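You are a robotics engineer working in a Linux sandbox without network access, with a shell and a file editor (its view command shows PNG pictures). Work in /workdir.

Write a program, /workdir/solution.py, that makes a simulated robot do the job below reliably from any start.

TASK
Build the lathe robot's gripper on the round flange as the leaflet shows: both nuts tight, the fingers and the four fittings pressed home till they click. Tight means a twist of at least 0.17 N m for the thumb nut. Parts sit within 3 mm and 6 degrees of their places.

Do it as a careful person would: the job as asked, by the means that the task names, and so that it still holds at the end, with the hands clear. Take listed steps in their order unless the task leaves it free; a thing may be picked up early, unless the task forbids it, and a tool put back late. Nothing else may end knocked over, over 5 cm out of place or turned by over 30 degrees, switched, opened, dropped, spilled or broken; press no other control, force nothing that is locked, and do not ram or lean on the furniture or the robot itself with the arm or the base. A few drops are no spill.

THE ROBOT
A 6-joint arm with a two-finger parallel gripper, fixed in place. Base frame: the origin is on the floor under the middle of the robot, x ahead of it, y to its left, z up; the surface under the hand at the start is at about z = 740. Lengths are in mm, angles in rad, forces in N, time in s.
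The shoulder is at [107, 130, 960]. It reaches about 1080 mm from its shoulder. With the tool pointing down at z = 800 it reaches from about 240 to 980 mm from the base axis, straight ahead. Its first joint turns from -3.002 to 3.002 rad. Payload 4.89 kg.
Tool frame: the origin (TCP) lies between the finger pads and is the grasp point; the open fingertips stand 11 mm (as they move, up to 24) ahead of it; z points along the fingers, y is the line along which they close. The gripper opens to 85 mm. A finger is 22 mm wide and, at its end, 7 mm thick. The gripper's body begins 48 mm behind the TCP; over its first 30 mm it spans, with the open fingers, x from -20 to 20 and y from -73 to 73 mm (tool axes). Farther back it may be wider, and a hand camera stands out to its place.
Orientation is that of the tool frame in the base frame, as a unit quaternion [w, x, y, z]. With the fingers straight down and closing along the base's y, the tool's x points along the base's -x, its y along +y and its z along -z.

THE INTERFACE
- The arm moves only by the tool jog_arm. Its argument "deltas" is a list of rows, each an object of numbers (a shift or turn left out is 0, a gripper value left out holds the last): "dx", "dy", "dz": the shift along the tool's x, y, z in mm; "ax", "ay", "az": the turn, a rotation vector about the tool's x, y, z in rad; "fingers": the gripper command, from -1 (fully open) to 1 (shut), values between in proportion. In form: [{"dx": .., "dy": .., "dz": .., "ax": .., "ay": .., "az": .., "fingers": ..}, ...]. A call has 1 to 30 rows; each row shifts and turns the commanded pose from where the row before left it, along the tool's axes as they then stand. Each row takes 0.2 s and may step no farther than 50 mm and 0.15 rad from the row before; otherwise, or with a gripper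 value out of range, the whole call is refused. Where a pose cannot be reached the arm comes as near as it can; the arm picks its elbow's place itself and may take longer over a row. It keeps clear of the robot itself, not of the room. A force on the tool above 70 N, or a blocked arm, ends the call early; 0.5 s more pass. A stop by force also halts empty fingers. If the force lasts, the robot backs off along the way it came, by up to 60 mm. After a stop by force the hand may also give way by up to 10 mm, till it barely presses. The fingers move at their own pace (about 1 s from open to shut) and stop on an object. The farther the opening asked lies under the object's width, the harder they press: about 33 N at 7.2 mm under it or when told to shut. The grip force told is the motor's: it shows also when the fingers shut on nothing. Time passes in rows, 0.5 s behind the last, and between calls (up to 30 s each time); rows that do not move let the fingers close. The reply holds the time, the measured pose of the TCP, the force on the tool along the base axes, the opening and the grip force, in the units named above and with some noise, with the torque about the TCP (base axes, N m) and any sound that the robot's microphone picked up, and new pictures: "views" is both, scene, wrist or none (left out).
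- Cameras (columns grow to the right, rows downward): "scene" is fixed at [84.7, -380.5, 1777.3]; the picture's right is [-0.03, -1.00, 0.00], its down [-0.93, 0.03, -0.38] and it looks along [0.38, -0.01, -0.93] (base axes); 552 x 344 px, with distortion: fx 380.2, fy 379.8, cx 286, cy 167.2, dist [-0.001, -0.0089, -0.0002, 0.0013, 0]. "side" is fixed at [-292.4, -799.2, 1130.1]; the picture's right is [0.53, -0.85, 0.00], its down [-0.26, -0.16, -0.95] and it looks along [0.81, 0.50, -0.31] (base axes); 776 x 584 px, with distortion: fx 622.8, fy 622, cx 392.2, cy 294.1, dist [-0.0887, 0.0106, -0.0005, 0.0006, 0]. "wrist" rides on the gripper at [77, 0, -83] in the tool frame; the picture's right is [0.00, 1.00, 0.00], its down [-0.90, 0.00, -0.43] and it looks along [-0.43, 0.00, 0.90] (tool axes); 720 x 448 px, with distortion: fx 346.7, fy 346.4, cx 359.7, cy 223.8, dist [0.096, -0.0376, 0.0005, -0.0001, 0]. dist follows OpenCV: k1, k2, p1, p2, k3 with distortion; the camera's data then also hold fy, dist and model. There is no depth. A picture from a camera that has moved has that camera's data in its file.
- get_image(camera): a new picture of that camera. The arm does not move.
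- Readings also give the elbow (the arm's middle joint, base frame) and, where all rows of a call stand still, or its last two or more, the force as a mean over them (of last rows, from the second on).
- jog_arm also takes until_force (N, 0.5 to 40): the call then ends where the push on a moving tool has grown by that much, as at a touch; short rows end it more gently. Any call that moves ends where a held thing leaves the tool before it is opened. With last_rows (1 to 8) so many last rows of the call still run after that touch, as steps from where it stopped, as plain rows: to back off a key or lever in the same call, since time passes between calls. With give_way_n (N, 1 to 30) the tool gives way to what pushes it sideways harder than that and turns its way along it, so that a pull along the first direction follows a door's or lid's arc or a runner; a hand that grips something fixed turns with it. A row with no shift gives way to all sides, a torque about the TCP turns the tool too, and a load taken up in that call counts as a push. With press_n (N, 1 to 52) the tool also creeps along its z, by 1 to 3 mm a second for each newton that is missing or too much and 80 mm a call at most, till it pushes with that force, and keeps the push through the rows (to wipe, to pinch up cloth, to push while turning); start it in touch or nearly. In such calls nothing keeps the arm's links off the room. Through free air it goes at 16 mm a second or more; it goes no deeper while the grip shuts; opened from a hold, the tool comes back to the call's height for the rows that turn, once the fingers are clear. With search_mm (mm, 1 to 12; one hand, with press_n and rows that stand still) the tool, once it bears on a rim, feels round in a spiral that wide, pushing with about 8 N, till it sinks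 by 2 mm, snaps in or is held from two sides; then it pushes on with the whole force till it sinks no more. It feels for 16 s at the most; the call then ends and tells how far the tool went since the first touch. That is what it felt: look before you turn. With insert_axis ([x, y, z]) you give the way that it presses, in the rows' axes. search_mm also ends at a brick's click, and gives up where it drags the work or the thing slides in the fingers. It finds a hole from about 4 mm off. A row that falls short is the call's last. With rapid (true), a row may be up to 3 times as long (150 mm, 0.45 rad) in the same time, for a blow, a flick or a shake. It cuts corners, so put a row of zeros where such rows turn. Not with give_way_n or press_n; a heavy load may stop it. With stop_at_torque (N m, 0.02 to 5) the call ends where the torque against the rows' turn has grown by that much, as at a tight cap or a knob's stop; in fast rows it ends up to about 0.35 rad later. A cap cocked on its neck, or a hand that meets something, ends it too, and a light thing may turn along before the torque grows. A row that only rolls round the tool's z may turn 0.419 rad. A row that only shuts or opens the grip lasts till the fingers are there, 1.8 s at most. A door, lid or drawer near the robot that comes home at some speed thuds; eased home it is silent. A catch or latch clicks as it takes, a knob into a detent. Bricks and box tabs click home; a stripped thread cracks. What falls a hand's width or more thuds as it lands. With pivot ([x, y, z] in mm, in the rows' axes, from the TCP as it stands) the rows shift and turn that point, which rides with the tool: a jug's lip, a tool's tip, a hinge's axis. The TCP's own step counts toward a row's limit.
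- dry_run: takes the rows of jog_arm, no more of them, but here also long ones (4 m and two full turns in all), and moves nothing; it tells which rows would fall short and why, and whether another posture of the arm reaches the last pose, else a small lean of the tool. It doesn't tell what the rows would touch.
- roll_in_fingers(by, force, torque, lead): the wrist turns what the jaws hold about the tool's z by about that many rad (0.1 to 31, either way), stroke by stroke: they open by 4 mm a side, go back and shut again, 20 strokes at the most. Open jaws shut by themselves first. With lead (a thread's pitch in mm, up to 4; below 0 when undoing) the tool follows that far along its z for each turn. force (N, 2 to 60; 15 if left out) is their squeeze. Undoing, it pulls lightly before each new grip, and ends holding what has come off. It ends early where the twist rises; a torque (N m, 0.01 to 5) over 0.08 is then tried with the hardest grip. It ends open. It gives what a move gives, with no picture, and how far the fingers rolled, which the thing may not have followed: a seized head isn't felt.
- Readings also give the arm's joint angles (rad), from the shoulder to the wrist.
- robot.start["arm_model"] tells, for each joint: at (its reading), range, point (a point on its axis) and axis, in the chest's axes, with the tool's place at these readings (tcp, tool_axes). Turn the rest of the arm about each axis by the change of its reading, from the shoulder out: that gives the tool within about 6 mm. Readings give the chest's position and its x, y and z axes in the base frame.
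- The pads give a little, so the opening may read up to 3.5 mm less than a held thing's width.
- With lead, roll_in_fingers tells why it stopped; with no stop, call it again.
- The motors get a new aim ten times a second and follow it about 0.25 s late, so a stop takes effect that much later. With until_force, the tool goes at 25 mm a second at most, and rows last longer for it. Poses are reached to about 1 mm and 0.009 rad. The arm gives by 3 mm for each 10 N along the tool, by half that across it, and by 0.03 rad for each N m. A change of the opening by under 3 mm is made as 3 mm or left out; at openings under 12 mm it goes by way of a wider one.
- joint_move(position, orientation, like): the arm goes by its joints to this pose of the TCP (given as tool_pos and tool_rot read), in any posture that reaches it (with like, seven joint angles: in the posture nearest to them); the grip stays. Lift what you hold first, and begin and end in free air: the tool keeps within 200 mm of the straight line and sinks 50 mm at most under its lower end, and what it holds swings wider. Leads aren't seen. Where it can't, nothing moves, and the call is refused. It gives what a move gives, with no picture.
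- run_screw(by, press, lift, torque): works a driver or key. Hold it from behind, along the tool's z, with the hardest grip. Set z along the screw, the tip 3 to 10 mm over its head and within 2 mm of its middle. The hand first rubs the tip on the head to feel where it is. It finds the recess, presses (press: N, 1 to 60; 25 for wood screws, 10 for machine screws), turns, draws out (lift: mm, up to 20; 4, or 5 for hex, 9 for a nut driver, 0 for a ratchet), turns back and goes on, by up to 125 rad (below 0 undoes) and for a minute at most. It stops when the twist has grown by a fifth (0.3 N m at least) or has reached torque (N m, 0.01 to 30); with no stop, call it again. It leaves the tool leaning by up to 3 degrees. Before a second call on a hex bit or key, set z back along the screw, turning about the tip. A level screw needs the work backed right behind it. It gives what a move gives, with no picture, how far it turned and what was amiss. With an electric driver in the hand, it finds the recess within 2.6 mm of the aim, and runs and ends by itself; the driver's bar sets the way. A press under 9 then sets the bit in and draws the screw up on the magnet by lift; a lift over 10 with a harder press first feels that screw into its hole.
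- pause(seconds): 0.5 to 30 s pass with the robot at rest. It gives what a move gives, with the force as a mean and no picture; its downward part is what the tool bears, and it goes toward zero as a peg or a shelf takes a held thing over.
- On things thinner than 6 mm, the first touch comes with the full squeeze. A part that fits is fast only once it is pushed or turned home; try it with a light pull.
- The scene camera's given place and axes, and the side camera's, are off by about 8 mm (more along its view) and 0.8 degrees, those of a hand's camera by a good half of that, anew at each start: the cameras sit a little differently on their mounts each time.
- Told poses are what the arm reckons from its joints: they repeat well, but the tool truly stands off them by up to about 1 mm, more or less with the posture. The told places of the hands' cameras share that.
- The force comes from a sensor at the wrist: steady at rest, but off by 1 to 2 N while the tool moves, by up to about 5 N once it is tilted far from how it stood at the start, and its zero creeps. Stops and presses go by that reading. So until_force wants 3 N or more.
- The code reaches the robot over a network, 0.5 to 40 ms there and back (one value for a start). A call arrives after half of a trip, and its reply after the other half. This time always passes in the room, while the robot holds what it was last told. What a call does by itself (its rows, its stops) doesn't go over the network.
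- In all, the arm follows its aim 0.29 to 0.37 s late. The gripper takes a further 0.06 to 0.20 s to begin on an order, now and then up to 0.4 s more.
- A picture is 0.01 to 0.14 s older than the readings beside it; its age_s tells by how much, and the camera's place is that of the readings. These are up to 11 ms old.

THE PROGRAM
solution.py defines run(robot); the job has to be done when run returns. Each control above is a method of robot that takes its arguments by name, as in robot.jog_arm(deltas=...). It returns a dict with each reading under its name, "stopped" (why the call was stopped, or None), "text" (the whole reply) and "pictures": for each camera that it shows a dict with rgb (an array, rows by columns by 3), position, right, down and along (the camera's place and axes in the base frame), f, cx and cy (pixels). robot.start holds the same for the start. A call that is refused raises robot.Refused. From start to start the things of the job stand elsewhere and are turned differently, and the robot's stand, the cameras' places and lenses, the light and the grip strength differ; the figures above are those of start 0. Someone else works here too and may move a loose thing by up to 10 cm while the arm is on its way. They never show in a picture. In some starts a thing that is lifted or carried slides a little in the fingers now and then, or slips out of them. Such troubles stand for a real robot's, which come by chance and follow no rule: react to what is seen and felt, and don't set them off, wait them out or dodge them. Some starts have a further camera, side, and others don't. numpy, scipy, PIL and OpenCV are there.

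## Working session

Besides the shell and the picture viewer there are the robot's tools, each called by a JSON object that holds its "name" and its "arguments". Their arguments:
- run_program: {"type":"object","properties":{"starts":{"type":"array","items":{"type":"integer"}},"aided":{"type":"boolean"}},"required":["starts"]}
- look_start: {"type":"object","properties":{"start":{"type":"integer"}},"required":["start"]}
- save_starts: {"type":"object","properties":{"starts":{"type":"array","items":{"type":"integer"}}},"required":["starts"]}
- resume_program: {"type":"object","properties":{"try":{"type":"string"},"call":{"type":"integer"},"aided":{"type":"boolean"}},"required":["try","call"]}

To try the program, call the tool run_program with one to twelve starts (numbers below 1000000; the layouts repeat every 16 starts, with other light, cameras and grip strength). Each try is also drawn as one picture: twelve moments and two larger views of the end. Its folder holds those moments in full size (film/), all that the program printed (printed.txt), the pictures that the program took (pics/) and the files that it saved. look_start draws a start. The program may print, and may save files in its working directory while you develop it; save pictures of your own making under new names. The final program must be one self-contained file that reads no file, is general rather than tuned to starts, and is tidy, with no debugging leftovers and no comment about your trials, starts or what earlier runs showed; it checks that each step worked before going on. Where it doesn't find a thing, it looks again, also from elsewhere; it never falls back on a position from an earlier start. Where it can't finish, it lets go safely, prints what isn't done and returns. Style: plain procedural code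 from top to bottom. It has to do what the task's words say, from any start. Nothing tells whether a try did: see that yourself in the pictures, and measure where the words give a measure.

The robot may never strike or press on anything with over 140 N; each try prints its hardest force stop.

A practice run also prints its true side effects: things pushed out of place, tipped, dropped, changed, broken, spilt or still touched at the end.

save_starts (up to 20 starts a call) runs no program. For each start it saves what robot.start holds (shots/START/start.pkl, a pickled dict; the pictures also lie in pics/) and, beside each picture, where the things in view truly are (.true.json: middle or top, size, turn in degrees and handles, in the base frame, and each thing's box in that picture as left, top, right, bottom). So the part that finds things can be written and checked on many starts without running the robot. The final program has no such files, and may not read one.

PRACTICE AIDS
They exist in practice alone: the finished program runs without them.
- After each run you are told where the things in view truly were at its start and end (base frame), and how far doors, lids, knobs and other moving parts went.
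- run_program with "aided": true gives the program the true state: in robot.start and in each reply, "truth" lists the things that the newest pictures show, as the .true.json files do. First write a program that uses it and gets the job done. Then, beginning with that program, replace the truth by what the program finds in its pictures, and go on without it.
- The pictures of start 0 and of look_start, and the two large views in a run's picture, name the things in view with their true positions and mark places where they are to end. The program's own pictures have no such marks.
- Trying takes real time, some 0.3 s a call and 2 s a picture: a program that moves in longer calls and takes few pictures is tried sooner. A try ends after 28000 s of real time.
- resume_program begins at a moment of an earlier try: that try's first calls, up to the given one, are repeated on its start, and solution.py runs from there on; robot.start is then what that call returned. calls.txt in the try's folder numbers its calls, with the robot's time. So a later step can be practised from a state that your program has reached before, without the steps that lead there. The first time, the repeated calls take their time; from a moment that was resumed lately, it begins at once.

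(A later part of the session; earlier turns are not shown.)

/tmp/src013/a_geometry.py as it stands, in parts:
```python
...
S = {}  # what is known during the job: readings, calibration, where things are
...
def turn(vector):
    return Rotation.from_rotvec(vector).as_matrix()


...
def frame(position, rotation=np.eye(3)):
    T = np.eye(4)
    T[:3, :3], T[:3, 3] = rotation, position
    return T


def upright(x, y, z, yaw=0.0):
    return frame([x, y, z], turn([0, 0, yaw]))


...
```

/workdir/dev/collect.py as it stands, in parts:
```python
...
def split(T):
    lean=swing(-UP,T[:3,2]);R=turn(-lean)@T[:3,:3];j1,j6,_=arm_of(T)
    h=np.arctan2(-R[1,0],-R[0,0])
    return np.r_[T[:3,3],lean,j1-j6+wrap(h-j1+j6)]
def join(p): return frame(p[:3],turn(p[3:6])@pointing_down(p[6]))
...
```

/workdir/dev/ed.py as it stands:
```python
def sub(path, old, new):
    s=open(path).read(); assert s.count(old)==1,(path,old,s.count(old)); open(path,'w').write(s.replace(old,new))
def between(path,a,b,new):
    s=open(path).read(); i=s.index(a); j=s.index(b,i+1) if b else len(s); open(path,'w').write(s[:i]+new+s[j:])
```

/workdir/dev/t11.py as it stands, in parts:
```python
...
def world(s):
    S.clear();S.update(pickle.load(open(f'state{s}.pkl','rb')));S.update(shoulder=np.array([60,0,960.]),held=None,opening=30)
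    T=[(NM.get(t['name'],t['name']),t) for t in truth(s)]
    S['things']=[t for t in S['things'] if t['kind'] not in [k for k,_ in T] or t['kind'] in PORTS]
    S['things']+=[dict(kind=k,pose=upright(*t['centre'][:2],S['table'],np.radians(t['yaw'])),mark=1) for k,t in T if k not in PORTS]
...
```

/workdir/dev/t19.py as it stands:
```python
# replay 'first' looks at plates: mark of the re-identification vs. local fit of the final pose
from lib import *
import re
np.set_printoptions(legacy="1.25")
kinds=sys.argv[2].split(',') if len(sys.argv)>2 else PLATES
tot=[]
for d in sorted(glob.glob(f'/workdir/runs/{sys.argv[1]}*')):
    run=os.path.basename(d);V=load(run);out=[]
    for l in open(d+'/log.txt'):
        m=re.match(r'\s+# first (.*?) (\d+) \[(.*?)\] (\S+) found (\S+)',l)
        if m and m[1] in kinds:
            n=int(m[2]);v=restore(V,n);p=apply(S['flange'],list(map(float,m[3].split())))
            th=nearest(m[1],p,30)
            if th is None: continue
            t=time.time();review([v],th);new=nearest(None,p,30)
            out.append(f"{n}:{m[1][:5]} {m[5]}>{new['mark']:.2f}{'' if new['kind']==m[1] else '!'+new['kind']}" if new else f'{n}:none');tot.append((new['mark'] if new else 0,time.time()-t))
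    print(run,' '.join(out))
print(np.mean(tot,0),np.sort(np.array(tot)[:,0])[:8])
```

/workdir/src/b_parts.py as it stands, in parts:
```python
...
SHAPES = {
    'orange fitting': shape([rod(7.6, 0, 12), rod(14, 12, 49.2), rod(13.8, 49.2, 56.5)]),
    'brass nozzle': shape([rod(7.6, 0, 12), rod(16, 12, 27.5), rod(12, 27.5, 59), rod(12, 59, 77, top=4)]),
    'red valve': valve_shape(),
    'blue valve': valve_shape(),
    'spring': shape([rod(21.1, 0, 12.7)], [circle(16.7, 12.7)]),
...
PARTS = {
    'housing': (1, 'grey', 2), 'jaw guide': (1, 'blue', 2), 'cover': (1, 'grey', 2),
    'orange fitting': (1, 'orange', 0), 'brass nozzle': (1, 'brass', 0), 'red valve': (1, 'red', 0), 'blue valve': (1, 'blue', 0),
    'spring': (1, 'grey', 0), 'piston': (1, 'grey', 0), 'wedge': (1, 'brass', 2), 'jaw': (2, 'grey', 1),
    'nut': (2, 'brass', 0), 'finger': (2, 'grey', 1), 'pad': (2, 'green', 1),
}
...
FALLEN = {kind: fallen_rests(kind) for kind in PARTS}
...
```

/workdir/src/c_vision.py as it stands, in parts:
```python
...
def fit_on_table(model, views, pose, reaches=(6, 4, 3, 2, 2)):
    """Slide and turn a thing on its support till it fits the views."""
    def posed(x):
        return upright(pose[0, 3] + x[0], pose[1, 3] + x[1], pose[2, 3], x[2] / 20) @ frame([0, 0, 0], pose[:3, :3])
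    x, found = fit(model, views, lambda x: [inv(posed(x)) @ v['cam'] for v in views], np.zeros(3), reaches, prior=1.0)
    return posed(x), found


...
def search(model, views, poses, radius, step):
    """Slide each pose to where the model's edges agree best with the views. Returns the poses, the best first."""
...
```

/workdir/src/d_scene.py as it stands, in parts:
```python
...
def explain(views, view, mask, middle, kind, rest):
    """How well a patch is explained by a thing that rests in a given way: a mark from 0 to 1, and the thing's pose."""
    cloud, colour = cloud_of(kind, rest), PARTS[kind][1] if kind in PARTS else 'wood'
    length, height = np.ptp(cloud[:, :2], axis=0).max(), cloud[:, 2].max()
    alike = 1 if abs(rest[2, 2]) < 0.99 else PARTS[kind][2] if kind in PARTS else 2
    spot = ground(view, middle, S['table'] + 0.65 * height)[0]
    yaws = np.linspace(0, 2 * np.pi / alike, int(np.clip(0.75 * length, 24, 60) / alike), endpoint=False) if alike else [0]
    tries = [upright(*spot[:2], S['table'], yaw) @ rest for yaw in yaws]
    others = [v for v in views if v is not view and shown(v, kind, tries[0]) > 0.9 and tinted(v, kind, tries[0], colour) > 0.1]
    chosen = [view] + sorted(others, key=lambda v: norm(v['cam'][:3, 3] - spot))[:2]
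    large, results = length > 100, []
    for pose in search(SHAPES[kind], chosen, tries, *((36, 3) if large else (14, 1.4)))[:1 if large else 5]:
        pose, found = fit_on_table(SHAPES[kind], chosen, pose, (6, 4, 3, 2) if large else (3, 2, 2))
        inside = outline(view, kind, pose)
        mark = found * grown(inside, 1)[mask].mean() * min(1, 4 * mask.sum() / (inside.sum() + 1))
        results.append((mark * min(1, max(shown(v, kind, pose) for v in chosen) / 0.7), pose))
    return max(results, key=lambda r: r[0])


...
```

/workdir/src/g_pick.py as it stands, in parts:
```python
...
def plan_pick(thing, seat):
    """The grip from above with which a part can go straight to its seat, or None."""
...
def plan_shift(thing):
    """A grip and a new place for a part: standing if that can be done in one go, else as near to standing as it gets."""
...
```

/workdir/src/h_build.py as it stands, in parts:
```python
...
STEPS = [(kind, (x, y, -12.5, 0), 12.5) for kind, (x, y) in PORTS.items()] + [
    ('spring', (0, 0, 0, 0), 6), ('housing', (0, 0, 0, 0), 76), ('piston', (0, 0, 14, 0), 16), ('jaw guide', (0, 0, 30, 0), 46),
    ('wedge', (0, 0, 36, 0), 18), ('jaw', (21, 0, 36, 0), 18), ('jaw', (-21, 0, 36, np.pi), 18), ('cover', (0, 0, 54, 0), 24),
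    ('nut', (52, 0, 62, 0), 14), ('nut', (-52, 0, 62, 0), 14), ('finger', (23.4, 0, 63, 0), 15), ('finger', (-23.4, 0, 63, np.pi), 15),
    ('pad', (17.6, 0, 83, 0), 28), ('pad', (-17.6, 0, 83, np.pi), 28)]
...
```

View /workdir/dev/o.png

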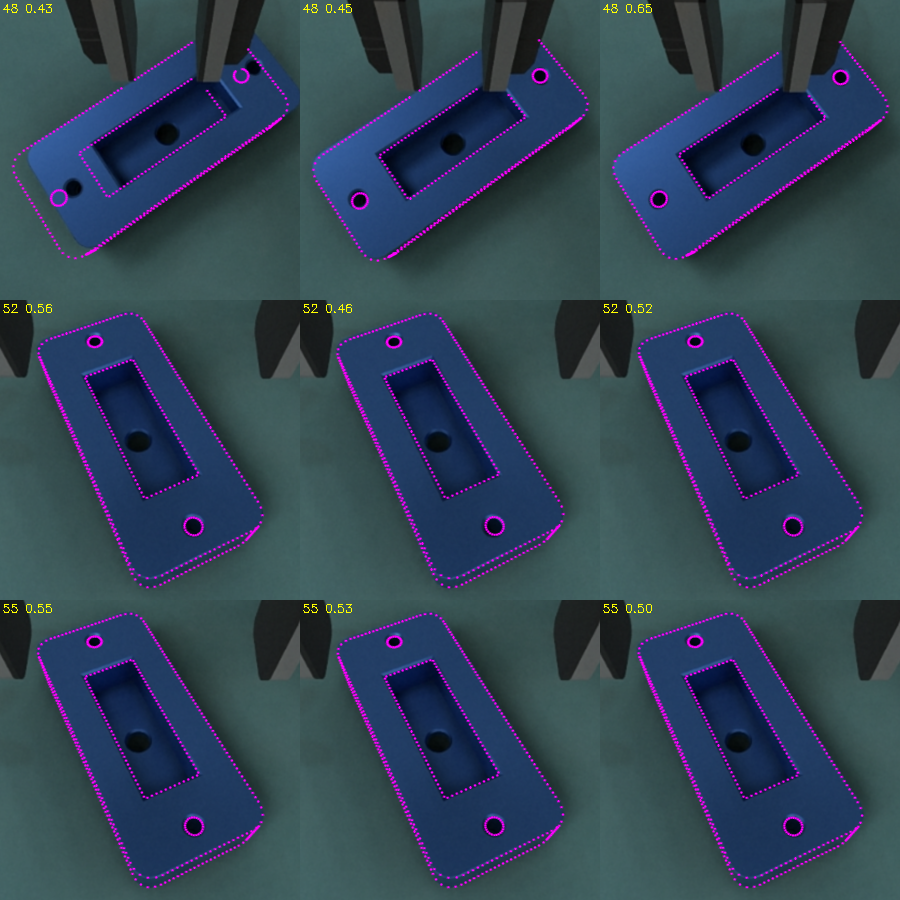

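```bash
cd /workdir && export OMP_NUM_THREADS=1 OPENBLAS_NUM_THREADS=1 && python - <<'E'
exec(open('dev/ed.py').read())
sub('src/d_scene.py',"""    large, results = length > 100, []
    for pose in search(SHAPES[kind], chosen, tries, *((36, 3) if large else (14, 1.4)))[:1 if large else 5]:
        pose, found = fit_on_table(SHAPES[kind], chosen, pose, (6, 4, 3, 2) if large else (3, 2, 2))
""","""    large, results = length > 100, []
    if large:
        tries = [frame(T[:3, 3], turn([0, 0, yaw]) @ T[:3, :3]) for T in search(SHAPES[kind], chosen, tries, 36, 3)[:3]
                 for yaw in np.radians((-3, -1.5, 0, 1.5, 3))]
    for pose in search(SHAPES[kind], chosen, tries, *((10, 1) if large else (14, 1.4)))[:2 if large else 5]:
        pose, found = fit_on_table(SHAPES[kind], chosen, pose, (4, 3, 2, 2) if large else (3, 2, 2))
""")
E
cd dev && python t19.py 014; python t19.py 013
```

```text
014_start36 42:housi 0.84>0.84 45:housi 0.77>0.77 49:housi 0.84>0.84 59:jaw g 0.66>0.66 84:cover 0.7>0.70 88:cover 0.71>0.71 92:cover 0.71>0.71
014_start39 41:housi 0.69>0.69 43:housi 0.79>0.79 53:jaw g 0.74>0.74 77:cover 0.65>0.66
014_start40 37:housi 0.87>0.87 47:jaw g 0.68>0.68 71:cover 0.76>0.76
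014_start41 37:housi 0.85>0.85 47:jaw g 0.68>0.68
014_start43 37:housi 0.84>0.84 48:jaw g 0.41>0.65 50:jaw g 0.61>0.61 52:jaw g 0.78>0.56 55:jaw g 0.79>0.48 80:cover 0.82>0.82 84:cover 0.78>0.78
014_start44 41:housi 0.81>0.81 51:jaw g 0.7>0.71 73:cover 0.75>0.75
014_start45 37:housi 0.83>0.83 41:housi 0.78>0.78 57:jaw g 0.67>0.68 78:cover 0.57>0.59
014_start46 37:housi 0.81>0.81 58:jaw g 0.67>0.67 83:cover 0.77>0.77
[0.73 0.92] [0.48 0.56 0.59 0.61 0.65 0.66 0.66 0.67]Traceback (most recent call last):
  File "/workdir/dev/t19.py", line 15, in <module>
    t=time.time();review([v],th);new=nearest(None,p,30)
                  ~~~~~~^^^^^^^^
  File "<string>", line 710, in review
  File "<string>", line 676, in take_stock
  File "<string>", line 608, in patches
  File "<string>", line 566, in over_table
  File "<string>", line 558, in inside_table
KeyError: 'edges'
```

```bash
cd /workdir/dev && export OMP_NUM_THREADS=1 OPENBLAS_NUM_THREADS=1 && cat > t21.py <<'E'
# every kind x every way of lying, in a free place: how many shifts till it can be picked
from t11 import *
def sim(th,seat,verbose=True,limit=5):
    out=[]
    for i in range(limit):
        if plan_pick(th,seat): return out+['PICK']
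        p=plan_shift(th)
        if not p: return out+['STUCK']
        g,goal=p
        out.append(f"w{g['width']} t{np.degrees(np.arccos(min(1,-(th['pose']@g['tool'])[2,2]))):.0f}>{np.degrees(np.arccos(min(1,-(goal@g['tool'])[2,2]))):.0f} up{goal[2,:3].round(1)}")
        th['pose']=goal
    return out+['LOOP']
if __name__=='__main__':
  world(0);F=S['flange'];base=[t for t in S['things'] if t.get('fixed')]
  for kind in (sys.argv[1].split(',') if len(sys.argv)>1 else PARTS):
    seat=F@upright(*[s[1] for s in STEPS if s[0]==kind][0])
    for k,rest in enumerate(FALLEN[kind]):
        for yaw in (0,1.6,3.2,4.8):
            th=dict(kind=kind,pose=F@upright(200,-120,-36,yaw)@rest,mark=1);S['things']=base+[th]
            t=time.time();r=sim(th,seat);print(kind,k,rest[2,:3].round(2),yaw,' | '.join(r),round(time.time()-t,1),flush=True)
E
timeout 550 python t21.py jaw,finger,pad,wedge > /tmp/a.txt & timeout 550 python t21.py "orange fitting,brass nozzle,red valve,spring,piston,nut,housing,jaw guide,cover" > /tmp/b.txt; wait; cat /tmp/a.txt /tmp/b.txt | tr -s ' ' | cut -c1-200
```

```text
jaw 0 [0.97 0. 0.25] 0 w24 t24>52 up[ 0. -0. 1.] | PICK 0.1
jaw 0 [0.97 0. 0.25] 1.6 w24 t24>52 up[-0. -0. 1.] | PICK 0.1
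jaw 0 [0.97 0. 0.25] 3.2 w16 t24>52 up[-0. 0. 1.] | PICK 0.1
jaw 0 [0.97 0. 0.25] 4.8 w16 t24>52 up[0. 0. 1.] | PICK 0.1
jaw 1 [-0. -1. 0.] 0 w14 t35>55 up[0. 0. 1.] | PICK 0.1
jaw 1 [-0. -1. 0.] 1.6 w14 t35>55 up[-0. -0. 1.] | PICK 0.1
jaw 1 [-0. -1. 0.] 3.2 w14 t0>0 up[-0. -1. 0.] | w14 t0>0 up[-0. -1. 0.] | w14 t0>0 up[-0. -1. 0.] | w14 t0>0 up[-0. -1. 0.] | w14 t0>0 up[-0. -1. 0.] | LOOP 0.3
jaw 1 [-0. -1. 0.] 4.8 w14 t35>55 up[ 0. -0. 1.] | PICK 0.1
jaw 2 [-0. 1. 0.] 0 w14 t0>0 up[0. 1. 0.] | w14 t0>0 up[0. 1. 0.] | w14 t0>0 up[0. 1. 0.] | w14 t0>0 up[0. 1. 0.] | w14 t0>0 up[0. 1. 0.] | LOOP 0.3
jaw 2 [-0. 1. 0.] 1.6 w14 t35>55 up[-0. -0. 1.] | PICK 0.1
jaw 2 [-0. 1. 0.] 3.2 w14 t35>55 up[-0. -0. 1.] | PICK 0.1
jaw 2 [-0. 1. 0.] 4.8 w14 t35>55 up[ 0. -0. 1.] | PICK 0.1
jaw 3 [-1. 0. 0.] 0 w16 t35>55 up[ 0. -0. 1.] | PICK 0.1
jaw 3 [-1. 0. 0.] 1.6 w16 t35>55 up[-0. -0. 1.] | PICK 0.1
jaw 3 [-1. 0. 0.] 3.2 w24 t35>55 up[0. 0. 1.] | PICK 0.1
jaw 3 [-1. 0. 0.] 4.8 w24 t0>0 up[-1. 0. 0.] | w24 t0>0 up[-1. 0. 0.] | w24 t0>0 up[-1. 0. 0.] | w24 t0>0 up[-1. 0. 0.] | w24 t0>0 up[-1. 0. 0.] | LOOP 0.4
jaw 4 [-0.99 0. -0.12] 0 w24 t55>42 up[-0. -0. 1.] | PICK 0.1
jaw 4 [-0.99 0. -0.12] 1.6 w24 t55>42 up[ 0. -0. 1.] | PICK 0.1
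jaw 4 [-0.99 0. -0.12] 3.2 w24 t45>52 up[0. 0. 1.] | PICK 0.1
jaw 4 [-0.99 0. -0.12] 4.8 w24 t0>0 up[-1. 0. -0.1] | w24 t0>0 up[-1. 0. -0.1] | w24 t0>0 up[-1. 0. -0.1] | w24 t0>0 up[-1. 0. -0.1] | w24 t0>0 up[-1. 0. -0.1] | LOOP 0.4
jaw 5 [-0. -0.99 -0.16] 0 w14 t0>0 up[ 0. -1. -0.2] | w14 t12>12 up[-0. -1. -0.2] | w14 t12>12 up[-0. -1. -0.2] | w14 t12>12 up[-0. -1. -0.2] | w14 t12>12 up[-0. -1. -0.2] | LOOP 0.3
jaw 5 [-0. -0.99 -0.16] 1.6 w14 t12>12 up[-0. -1. -0.2] | w14 t12>12 up[-0. -1. -0.2] | w14 t12>12 up[-0. -1. -0.2] | w14 t12>12 up[-0. -1. -0.2] | w14 t12>12 up[-0. -1. -0.2] | LOOP 0.3
jaw 5 [-0. -0.99 -0.16] 3.2 w14 t12>12 up[-0. -1. -0.2] | w14 t12>12 up[-0. -1. -0.2] | w14 t12>12 up[-0. -1. -0.2] | w14 t12>12 up[-0. -1. -0.2] | w14 t12>12 up[-0. -1. -0.2] | LOOP 0.3
jaw 5 [-0. -0.99 -0.16] 4.8 w14 t0>0 up[ 0. -1. -0.2] | w14 t12>12 up[-0. -1. -0.2] | w14 t12>12 up[-0. -1. -0.2] | w14 t12>12 up[-0. -1. -0.2] | w14 t12>12 up[-0. -1. -0.2] | LOOP 0.3
jaw 6 [-0. 0.99 -0.16] 0 w14 t12>12 up[ 0. 1. -0.2] | w14 t12>12 up[ 0. 1. -0.2] | w14 t12>12 up[ 0. 1. -0.2] | w14 t12>12 up[ 0. 1. -0.2] | w14 t12>12 up[ 0. 1. -0.2] | LOOP 0.3
jaw 6 [-0. 0.99 -0.16] 1.6 w14 t0>0 up[-0. 1. -0.2] | w14 t12>12 up[ 0. 1. -0.2] | w14 t12>12 up[ 0. 1. -0.2] | w14 t12>12 up[ 0. 1. -0.2] | w14 t12>12 up[ 0. 1. -0.2] | LOOP 0.3
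jaw 6 [-0. 0.99 -0.16] 3.2 w14 t0>0 up[-0. 1. -0.2] | w14 t12>12 up[ 0. 1. -0.2] | w14 t12>12 up[ 0. 1. -0.2] | w14 t12>12 up[ 0. 1. -0.2] | w14 t12>12 up[ 0. 1. -0.2] | LOOP 0.3
jaw 6 [-0. 0.99 -0.16] 4.8 w14 t12>12 up[ 0. 1. -0.2] | w14 t12>12 up[ 0. 1. -0.2] | w14 t12>12 up[ 0. 1. -0.2] | w14 t12>12 up[ 0. 1. -0.2] | w14 t12>12 up[ 0. 1. -0.2] | LOOP 0.3
jaw 7 [ 0.96 0. -0.29] 0 w24 t0>0 up[ 1. -0. -0.3] | w24 t0>0 up[ 1. -0. -0.3] | w24 t0>0 up[ 1. -0. -0.3] | w24 t0>0 up[ 1. -0. -0.3] | w24 t0>0 up[ 1. -0. -0.3] | LOOP 0.4
jaw 7 [ 0.96 0. -0.29] 1.6 w24 t0>0 up[ 1. -0. -0.3] | w24 t0>0 up[ 1. -0. -0.3] | w24 t0>0 up[ 1. -0. -0.3] | w24 t0>0 up[ 1. -0. -0.3] | w24 t0>0 up[ 1. -0. -0.3] | LOOP 0.4
jaw 7 [ 0.96 0. -0.29] 3.2 w24 t0>0 up[ 1. 0. -0.3] | w24 t0>0 up[ 1. -0. -0.3] | w24 t0>0 up[ 1. -0. -0.3] | w24 t0>0 up[ 1. -0. -0.3] | w24 t0>0 up[ 1. -0. -0.3] | LOOP 0.4
jaw 7 [ 0.96 0. -0.29] 4.8 w24 t0>0 up[ 1. 0. -0.3] | w24 t0>0 up[ 1. -0. -0.3] | w24 t0>0 up[ 1. -0. -0.3] | w24 t0>0 up[ 1. -0. -0.3] | w24 t0>0 up[ 1. -0. -0.3] | LOOP 0.5
jaw 8 [-0. 0. -1.] 0 w24 t24>49 up[ 1. -0. -0.3] | w24 t0>0 up[ 1. -0. -0.3] | w24 t0>0 up[ 1. -0. -0.3] | w24 t0>0 up[ 1. -0. -0.3] | w24 t0>0 up[ 1. -0. -0.3] | LOOP 0.5
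jaw 8 [-0. 0. -1.] 1.6 w24 t24>49 up[ 1. -0. -0.3] | w24 t0>0 up[ 1. -0. -0.3] | w24 t0>0 up[ 1. -0. -0.3] | w24 t0>0 up[ 1. -0. -0.3] | w24 t0>0 up[ 1. -0. -0.3] | LOOP 0.5
jaw 8 [-0. 0. -1.] 3.2 w24 t24>49 up[ 1. 0. -0.3] | w24 t0>0 up[ 1. -0. -0.3] | w24 t0>0 up[ 1. -0. -0.3] | w24 t0>0 up[ 1. -0. -0.3] | w24 t0>0 up[ 1. -0. -0.3] | LOOP 0.5
jaw 8 [-0. 0. -1.] 4.8 w24 t24>49 up[ 1. 0. -0.3] | w24 t0>0 up[ 1. -0. -0.3] | w24 t0>0 up[ 1. -0. -0.3] | w24 t0>0 up[ 1. -0. -0.3] | w24 t0>0 up[ 1. -0. -0.3] | LOOP 0.6
finger 0 [1. 0. 0.] 0 w28 t35>55 up[ 0. -0. 1.] | PICK 0.1
finger 0 [1. 0. 0.] 1.6 w28 t0>0 up[ 1. -0. 0.] | w28 t0>0 up[ 1. -0. 0.] | w28 t0>0 up[ 1. -0. 0.] | w28 t0>0 up[ 1. -0. 0.] | w28 t0>0 up[ 1. -0. 0.] | LOOP 0.5
finger 0 [1. 0. 0.] 3.2 w28 t35>55 up[-0. 0. 1.] | PICK 0.1
finger 0 [1. 0. 0.] 4.8 w28 t35>55 up[0. 0. 1.] | PICK 0.1
finger 1 [-0. 1. 0.] 0 w24 t0>0 up[0. 1. 0.] | w24 t0>0 up[0. 1. 0.] | w24 t0>0 up[0. 1. 0.] | w24 t0>0 up[0. 1. 0.] | w24 t0>0 up[0. 1. 0.] | LOOP 0.3
finger 1 [-0. 1. 0.] 1.6 w24 t45>45 up[-0. -0. 1.] | PICK 0.1
finger 1 [-0. 1. 0.] 3.2 w24 t35>55 up[-0. -0. 1.] | PICK 0.1
finger 1 [-0. 1. 0.] 4.8 w24 t35>55 up[ 0. -0. 1.] | PICK 0.1
finger 2 [-0. -1. 0.] 0 w24 t35>55 up[0. 0. 1.] | PICK 0.1
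finger 2 [-0. -1. 0.] 1.6 w24 t35>55 up[-0. -0. 1.] | PICK 0.1
finger 2 [-0. -1. 0.] 3.2 w24 t0>0 up[-0. -1. 0.] | w24 t0>0 up[-0. -1. 0.] | w24 t0>0 up[-0. -1. 0.] | w24 t0>0 up[-0. -1. 0.] | w24 t0>0 up[-0. -1. 0.] | LOOP 0.3
finger 2 [-0. -1. 0.] 4.8 w24 t45>45 up[ 0. -0. 1.] | PICK 0.1
finger 3 [-1. 0. 0.] 0 w28 t35>55 up[ 0. -0. 1.] | PICK 0.1
finger 3 [-1. 0. 0.] 1.6 w28 t35>55 up[-0. -0. 1.] | PICK 0.1
finger 3 [-1. 0. 0.] 3.2 w28 t35>55 up[0. 0. 1.] | PICK 0.1
finger 3 [-1. 0. 0.] 4.8 w28 t0>0 up[-1. 0. 0.] | w28 t0>0 up[-1. 0. 0.] | w28 t0>0 up[-1. 0. 0.] | w28 t0>0 up[-1. 0. 0.] | w28 t0>0 up[-1. 0. 0.] | LOOP 0.4
finger 4 [ 0.97 0. -0.25] 0 w28 t45>59 up[-0. -0. 1.] | PICK 0.2
finger 4 [ 0.97 0. -0.25] 1.6 w28 t0>0 up[ 1. -0. -0.2] | w28 t0>0 up[ 1. -0. -0.2] | w28 t0>0 up[ 1. -0. -0.2] | w28 t0>0 up[ 1. -0. -0.2] | w28 t0>0 up[ 1. -0. -0.2] | LOOP 0.5
finger 4 [ 0.97 0. -0.25] 3.2 w28 t45>59 up[0. 0. 1.] | PICK 0.1
finger 4 [ 0.97 0. -0.25] 4.8 w28 t45>59 up[-0. 0. 1.] | PICK 0.1
pad 0 [1. 0. 0.] 0 w26 t35>55 up[ 0. -0. 1.] | PICK 0.1
pad 0 [1. 0. 0.] 1.6 w26 t35>55 up[-0. -0. -1.] | w18.3 t0>0 up[ 0. 0. -1.] | w18.3 t0>0 up[ 0. 0. -1.] | w18.3 t0>0 up[ 0. 0. -1.] | w18.3 t0>0 up[ 0. 0. -1.] | LOOP 0.5
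pad 0 [1. 0. 0.] 3.2 w26 t45>45 up[-0. 0. 1.] | PICK 0.1
pad 0 [1. 0. 0.] 4.8 w26 t35>55 up[0. 0. 1.] | PICK 0.1
pad 1 [-0. 1. 0.] 0 w18.3 t35>55 up[ 0. -0. -1.] | w26 t0>0 up[-0. 0. -1.] | w26 t0>0 up[-0. 0. -1.] | w26 t0>0 up[-0. 0. -1.] | w26 t0>0 up[-0. 0. -1.] | LOOP 0.5
pad 1 [-0. 1. 0.] 1.6 w18.3 t45>45 up[-0. -0. 1.] | PICK 0.1
pad 1 [-0. 1. 0.] 3.2 w18.3 t35>55 up[-0. -0. 1.] | PICK 0.1
pad 1 [-0. 1. 0.] 4.8 w18.3 t35>55 up[ 0. -0. 1.] | PICK 0.1
pad 2 [-1. 0. 0.] 0 w26 t45>45 up[ 0. -0. 1.] | PICK 0.1
pad 2 [-1. 0. 0.] 1.6 w26 t35>55 up[-0. -0. 1.] | PICK 0.1
pad 2 [-1. 0. 0.] 3.2 w26 t35>55 up[0. 0. 1.] | PICK 0.1
pad 2 [-1. 0. 0.] 4.8 w26 t35>55 up[ 0. 0. -1.] | w18.3 t0>0 up[-0. -0. -1.] | w18.3 t0>0 up[-0. -0. -1.] | w18.3 t0>0 up[-0. -0. -1.] | w18.3 t0>0 up[-0. -0. -1.] | LOOP 0.5
wedge 0 [-0. 1. 0.] 0 w24 t0>0 up[0. 1. 0.] | w24 t0>0 up[0. 1. 0.] | w24 t0>0 up[0. 1. 0.] | w24 t0>0 up[0. 1. 0.] | w24 t0>0 up[0. 1. 0.] | LOOP 0.3
wedge 0 [-0. 1. 0.] 1.6 w24 t0>0 up[-0. 1. 0.] | w24 t0>0 up[0. 1. 0.] | w24 t0>0 up[0. 1. 0.] | w24 t0>0 up[0. 1. 0.] | w24 t0>0 up[0. 1. 0.] | LOOP 0.3
wedge 0 [-0. 1. 0.] 3.2 w24 t0>0 up[-0. 1. -0.] | w24 t0>0 up[0. 1. 0.] | w24 t0>0 up[0. 1. 0.] | w24 t0>0 up[0. 1. 0.] | w24 t0>0 up[0. 1. 0.] | LOOP 0.4
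wedge 0 [-0. 1. 0.] 4.8 w24 t0>0 up[ 0. 1. -0.] | w24 t0>0 up[0. 1. 0.] | w24 t0>0 up[0. 1. 0.] | w24 t0>0 up[0. 1. 0.] | w24 t0>0 up[0. 1. 0.] | LOOP 0.4
wedge 1 [ 0.98 0. -0.22] 0 w24 t0>0 up[ 1. -0. -0.2] | w24 t0>0 up[ 1. -0. -0.2] | w24 t0>0 up[ 1. -0. -0.2] | w24 t0>0 up[ 1. -0. -0.2] | w24 t0>0 up[ 1. -0. -0.2] | LOOP 0.3
wedge 1 [ 0.98 0. -0.22] 1.6 w24 t0>0 up[ 1. -0. -0.2] | w24 t0>0 up[ 1. -0. -0.2] | w24 t0>0 up[ 1. -0. -0.2] | w24 t0>0 up[ 1. -0. -0.2] | w24 t0>0 up[ 1. -0. -0.2] | LOOP 0.3
wedge 1 [ 0.98 0. -0.22] 3.2 w24 t0>0 up[ 1. 0. -0.2] | w24 t0>0 up[ 1. -0. -0.2] | w24 t0>0 up[ 1. -0. -0.2] | w24 t0>0 up[ 1. -0. -0.2] | w24 t0>0 up[ 1. -0. -0.2] | LOOP 0.3
wedge 1 [ 0.98 0. -0.22] 4.8 w24 t0>0 up[ 1. 0. -0.2] | w24 t0>0 up[ 1. -0. -0.2] | w24 t0>0 up[ 1. -0. -0.2] | w24 t0>0 up[ 1. -0. -0.2] | w24 t0>0 up[ 1. -0. -0.2] | LOOP 0.3
wedge 2 [-0. 0. -1.] 0 w24 t24>53 up[-1. -0. -0.2] | w24 t0>0 up[-1. 0. -0.2] | w24 t0>0 up[-1. 0. -0.2] | w24 t0>0 up[-1. 0. -0.2] | w24 t0>0 up[-1. 0. -0.2] | LOOP 0.4
wedge 2 [-0. 0. -1.] 1.6 w24 t24>53 up[-1. -0. -0.2] | w24 t0>0 up[-1. 0. -0.2] | w24 t0>0 up[-1. 0. -0.2] | w24 t0>0 up[-1. 0. -0.2] | w24 t0>0 up[-1. 0. -0.2] | LOOP 0.4
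wedge 2 [-0. 0. -1.] 3.2 w24 t24>53 up[-1. 0. -0.2] | w24 t0>0 up[-1. 0. -0.2] | w24 t0>0 up[-1. 0. -0.2] | w24 t0>0 up[-1. 0. -0.2] | w24 t0>0 up[-1. 0. -0.2] | LOOP 0.4
wedge 2 [-0. 0. -1.] 4.8 w24 t24>53 up[-1. 0. -0.2] | w24 t0>0 up[-1. 0. -0.2] | w24 t0>0 up[-1. 0. -0.2] | w24 t0>0 up[-1. 0. -0.2] | w24 t0>0 up[-1. 0. -0.2] | LOOP 0.4
orange fitting 0 [1. 0. 0.] 0 w14 t35>55 up[ 0. -0. 1.] | PICK 0.5
orange fitting 0 [1. 0. 0.] 1.6 w14 t0>0 up[ 1. -0. 0.] | w14 t0>0 up[ 1. -0. 0.] | w14 t0>0 up[ 1. -0. 0.] | w14 t0>0 up[ 1. -0. 0.] | w14 t0>0 up[ 1. -0. 0.] | LOOP 0.9
orange fitting 0 [1. 0. 0.] 3.2 w14 t45>45 up[-0. 0. 1.] | PICK 0.3
orange fitting 0 [1. 0. 0.] 4.8 w14 t35>55 up[0. 0. 1.] | PICK 0.5
brass nozzle 0 [ 0.5 0.86 -0.06] 0 w12 t0>0 up[ 0.5 0.9 -0.1] | w12 t0>0 up[ 0.5 0.9 -0.1] | w12 t0>0 up[ 0.5 0.9 -0.1] | w12 t0>0 up[ 0.5 0.9 -0.1] | w12 t0>0 up[ 0.5 0.9 -0.1] | LOOP 1.1
brass nozzle 0 [ 0.5 0.86 -0.06] 1.6 w12 t35>59 up[-0. 0. 1.] | PICK 0.3
brass nozzle 0 [ 0.5 0.86 -0.06] 3.2 w12 t35>59 up[-0. 0. 1.] | PICK 0.3
brass nozzle 0 [ 0.5 0.86 -0.06] 4.8 w12 t35>59 up[ 0. -0. 1.] | PICK 0.5
red valve 0 [1. 0. 0.] 0 w16 t35>55 up[ 0. -0. 1.] | PICK 0.5
red valve 0 [1. 0. 0.] 1.6 w16 t0>0 up[ 1. -0. 0.] | w16 t0>0 up[ 1. -0. 0.] | w16 t0>0 up[ 1. -0. 0.] | w16 t0>0 up[ 1. -0. 0.] | w16 t0>0 up[ 1. -0. 0.] | LOOP 0.9
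red valve 0 [1. 0. 0.] 3.2 w16 t45>45 up[-0. 0. 1.] | PICK 0.3
red valve 0 [1. 0. 0.] 4.8 w16 t35>55 up[0. 0. 1.] | PICK 0.5
red valve 1 [-0. 0. -1.] 0 w16 t0>0 up[-0. -0. -1.] | w16 t0>0 up[-0. -0. -1.] | w16 t0>0 up[-0. -0. -1.] | w16 t0>0 up[-0. -0. -1.] | w16 t0>0 up[-0. -0. -1.] | LOOP 3.3
red valve 1 [-0. 0. -1.] 1.6 w16 t0>0 up[ 0. -0. -1.] | w16 t0>0 up[ 0. -0. -1.] | w16 t0>0 up[ 0. -0. -1.] | w16 t0>0 up[ 0. -0. -1.] | w16 t0>0 up[ 0. -0. -1.] | LOOP 3.3
red valve 1 [-0. 0. -1.] 3.2 w16 t0>0 up[ 0. 0. -1.] | w16 t0>0 up[ 0. 0. -1.] | w16 t0>0 up[ 0. 0. -1.] | w16 t0>0 up[ 0. 0. -1.] | w16 t0>0 up[ 0. 0. -1.] | LOOP 3.4
red valve 1 [-0. 0. -1.] 4.8 w16 t0>0 up[-0. 0. -1.] | w16 t0>0 up[-0. 0. -1.] | w16 t0>0 up[-0. 0. -1.] | w16 t0>0 up[-0. 0. -1.] | w16 t0>0 up[-0. 0. -1.] | LOOP 3.4
spring 0 [1. 0. 0.] 0 w21.5 t45>45 up[ 0. -0. 1.] | PICK 0.5
spring 0 [1. 0. 0.] 1.6 w21.5 t45>45 up[-0. -0. -1.] | w21.5 t0>0 up[-0. -0. -1.] | w21.5 t0>0 up[-0. -0. -1.] | w21.5 t0>0 up[-0. -0. -1.] | w21.5 t0>0 up[-0. -0. -1.] | LOOP 2.1
spring 0 [1. 0. 0.] 3.2 w21.5 t45>45 up[-0. 0. 1.] | PICK 0.3
spring 0 [1. 0. 0.] 4.8 w21.5 t45>45 up[0. 0. 1.] | PICK 0.5
piston 0 [1. 0. 0.] 0 w10 t35>55 up[ 0. -0. 1.] | PICK 0.6
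piston 0 [1. 0. 0.] 1.6 w35.6 t0>0 up[ 1. -0. 0.] | w35.6 t0>0 up[ 1. -0. 0.] | w35.6 t0>0 up[ 1. -0. 0.] | w35.6 t0>0 up[ 1. -0. 0.] | w35.6 t0>0 up[ 1. -0. 0.] | LOOP 1.2
piston 0 [1. 0. 0.] 3.2 w10 t45>45 up[-0. 0. 1.] | PICK 0.4
piston 0 [1. 0. 0.] 4.8 w10 t35>55 up[0. 0. 1.] | PICK 0.5
piston 1 [ 0.63 -0.63 -0.45] 0 w35.6 t0>0 up[ 0.6 -0.6 -0.4] | w35.6 t0>0 up[ 0.6 -0.6 -0.4] | w35.6 t0>0 up[ 0.6 -0.6 -0.4] | w35.6 t0>0 up[ 0.6 -0.6 -0.4] | w35.6 t0>0 up[ 0.6 -0.6 -0.4] | LOOP 1.6
piston 1 [ 0.63 -0.63 -0.45] 1.6 w35.6 t0>0 up[ 0.6 -0.6 -0.4] | w35.6 t0>0 up[ 0.6 -0.6 -0.4] | w35.6 t0>0 up[ 0.6 -0.6 -0.4] | w35.6 t0>0 up[ 0.6 -0.6 -0.4] | w35.6 t0>0 up[ 0.6 -0.6 -0.4] | LOOP 1.
piston 1 [ 0.63 -0.63 -0.45] 3.2 w35.6 t0>0 up[ 0.6 -0.6 -0.4] | w35.6 t0>0 up[ 0.6 -0.6 -0.4] | w35.6 t0>0 up[ 0.6 -0.6 -0.4] | w35.6 t0>0 up[ 0.6 -0.6 -0.4] | w35.6 t0>0 up[ 0.6 -0.6 -0.4] | LOOP 1.
piston 1 [ 0.63 -0.63 -0.45] 4.8 w35.6 t0>0 up[ 0.6 -0.6 -0.4] | w35.6 t0>0 up[ 0.6 -0.6 -0.4] | w35.6 t0>0 up[ 0.6 -0.6 -0.4] | w35.6 t0>0 up[ 0.6 -0.6 -0.4] | w35.6 t0>0 up[ 0.6 -0.6 -0.4] | LOOP 1.
nut 0 [ 0.69 -0.69 0.21] 0 w22 t24>54 up[ 0. -0. 1.] | PICK 0.6
nut 0 [ 0.69 -0.69 0.21] 1.6 w22 t24>54 up[-0. -0. 1.] | PICK 0.3
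nut 0 [ 0.69 -0.69 0.21] 3.2 w22 t24>54 up[-0. 0. 1.] | PICK 0.3
nut 0 [ 0.69 -0.69 0.21] 4.8 w22 t35>43 up[0. 0. 1.] | PICK 0.4
nut 1 [ 0.5 -0.87 -0. ] 0 w22 t35>55 up[0. 0. 1.] | PICK 0.6
nut 1 [ 0.5 -0.87 -0. ] 1.6 w22 t35>55 up[-0. -0. 1.] | PICK 0.3
nut 1 [ 0.5 -0.87 -0. ] 3.2 w22 t35>55 up[-0. -0. 1.] | PICK 0.3
nut 1 [ 0.5 -0.87 -0. ] 4.8 w22 t45>45 up[0. 0. 1.] | PICK 0.4
nut 2 [-0. 0. -1.] 0 w22 t55>35 up[-1. -0. 0.] | w22 t45>45 up[-0. -0. 1.] | PICK 0.8
nut 2 [-0. 0. -1.] 1.6 w22 t55>35 up[-1. -0. 0.] | w22 t45>45 up[-0. -0. 1.] | PICK 0.8
nut 2 [-0. 0. -1.] 3.2 w22 t55>35 up[-1. 0. 0.] | w22 t45>45 up[ 0. -0. 1.] | PICK 0.8
nut 2 [-0. 0. -1.] 4.8 w22 t55>35 up[-0.9 0.5 0. ] | w22 t45>45 up[-0. -0. 1.] | PICK 0.8
housing 0 [-0. 1. 0.] 0 STUCK 0.0
housing 0 [-0. 1. 0.] 1.6 STUCK 0.0
housing 0 [-0. 1. 0.] 3.2 STUCK 0.0
housing 0 [-0. 1. 0.] 4.8 STUCK 0.0
jaw guide 0 [-0. 1. 0.] 0 STUCK 0.0
jaw guide 0 [-0. 1. 0.] 1.6 STUCK 0.0
jaw guide 0 [-0. 1. 0.] 3.2 STUCK 0.0
jaw guide 0 [-0. 1. 0.] 4.8 STUCK 0.0
jaw guide 1 [-0. 0. -1.] 0 w56 t0>0 up[-0. -0. -1.] | w56 t0>0 up[ 0. -0. -1.] | w56 t0>0 up[ 0. -0. -1.] | w56 t0>0 up[ 0. -0. -1.] | w56 t0>0 up[ 0. -0. -1.] | LOOP 0.5
jaw guide 1 [-0. 0. -1.] 1.6 w56 t0>0 up[ 0. -0. -1.] | w56 t0>0 up[ 0. -0. -1.] | w56 t0>0 up[ 0. -0. -1.] | w56 t0>0 up[ 0. -0. -1.] | w56 t0>0 up[ 0. -0. -1.] | LOOP 0.5
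jaw guide 1 [-0. 0. -1.] 3.2 w56 t0>0 up[ 0. 0. -1.] | w56 t0>0 up[-0. 0. -1.] | w56 t0>0 up[-0. 0. -1.] | w56 t0>0 up[-0. 0. -1.] | w56 t0>0 up[-0. 0. -1.] | LOOP 0.5
jaw guide 1 [-0. 0. -1.] 4.8 w56 t0>0 up[-0. 0. -1.] | w56 t0>0 up[-0. 0. -1.] | w56 t0>0 up[-0. 0. -1.] | w56 t0>0 up[-0. 0. -1.] | w56 t0>0 up[-0. 0. -1.] | LOOP 0.5
```

```bash
cd /workdir && for d in runs/013_start* runs/014_start*; do grep -H "SLIPPED" $d/log.txt | sed 's/runs\///; s/\/log.txt//' | tr -s ' ' | cut -c1-120; done
```

```text
014_start36:SLIPPED jaw [501.04 -49.95 -5.42] [389.75 153.2 -36. ]
014_start39:SLIPPED orange fitting [298.18 83.94 100.3 ] [307.54 85.14 -31. ]
014_start39:SLIPPED wedge [-385.81 60.25 98.9 ] [-385.55 60.24 -36. ]
014_start43:SLIPPED cover [-241.9 47.69 103.34] [-465.81 98.55 -36. ]
014_start43:SLIPPED finger [229.37 26.67 148.1 ] [242.8 30.1 -36. ]
014_start43:SLIPPED finger [-181.46 -148.47 148.16] [-180.95 -149.47 -36. ]
014_start43:SLIPPED pad [228.6 -44.44 156.59] [409.15 -82.67 -36. ]
014_start44:SLIPPED finger [ 57.86 35.38 148.4 ] [182.34 165.08 -36. ]
014_start44:SLIPPED finger [304.54 4.86 147.6 ] [409.99 5.56 -36. ]
014_start45:SLIPPED nut [ 51.83 -0.65 100.8 ] [243.63 31.16 -36. ]
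014_start45:SLIPPED nut [ 6.89 4.88 118.8 ] [460.33 30.7 -36. ]
```

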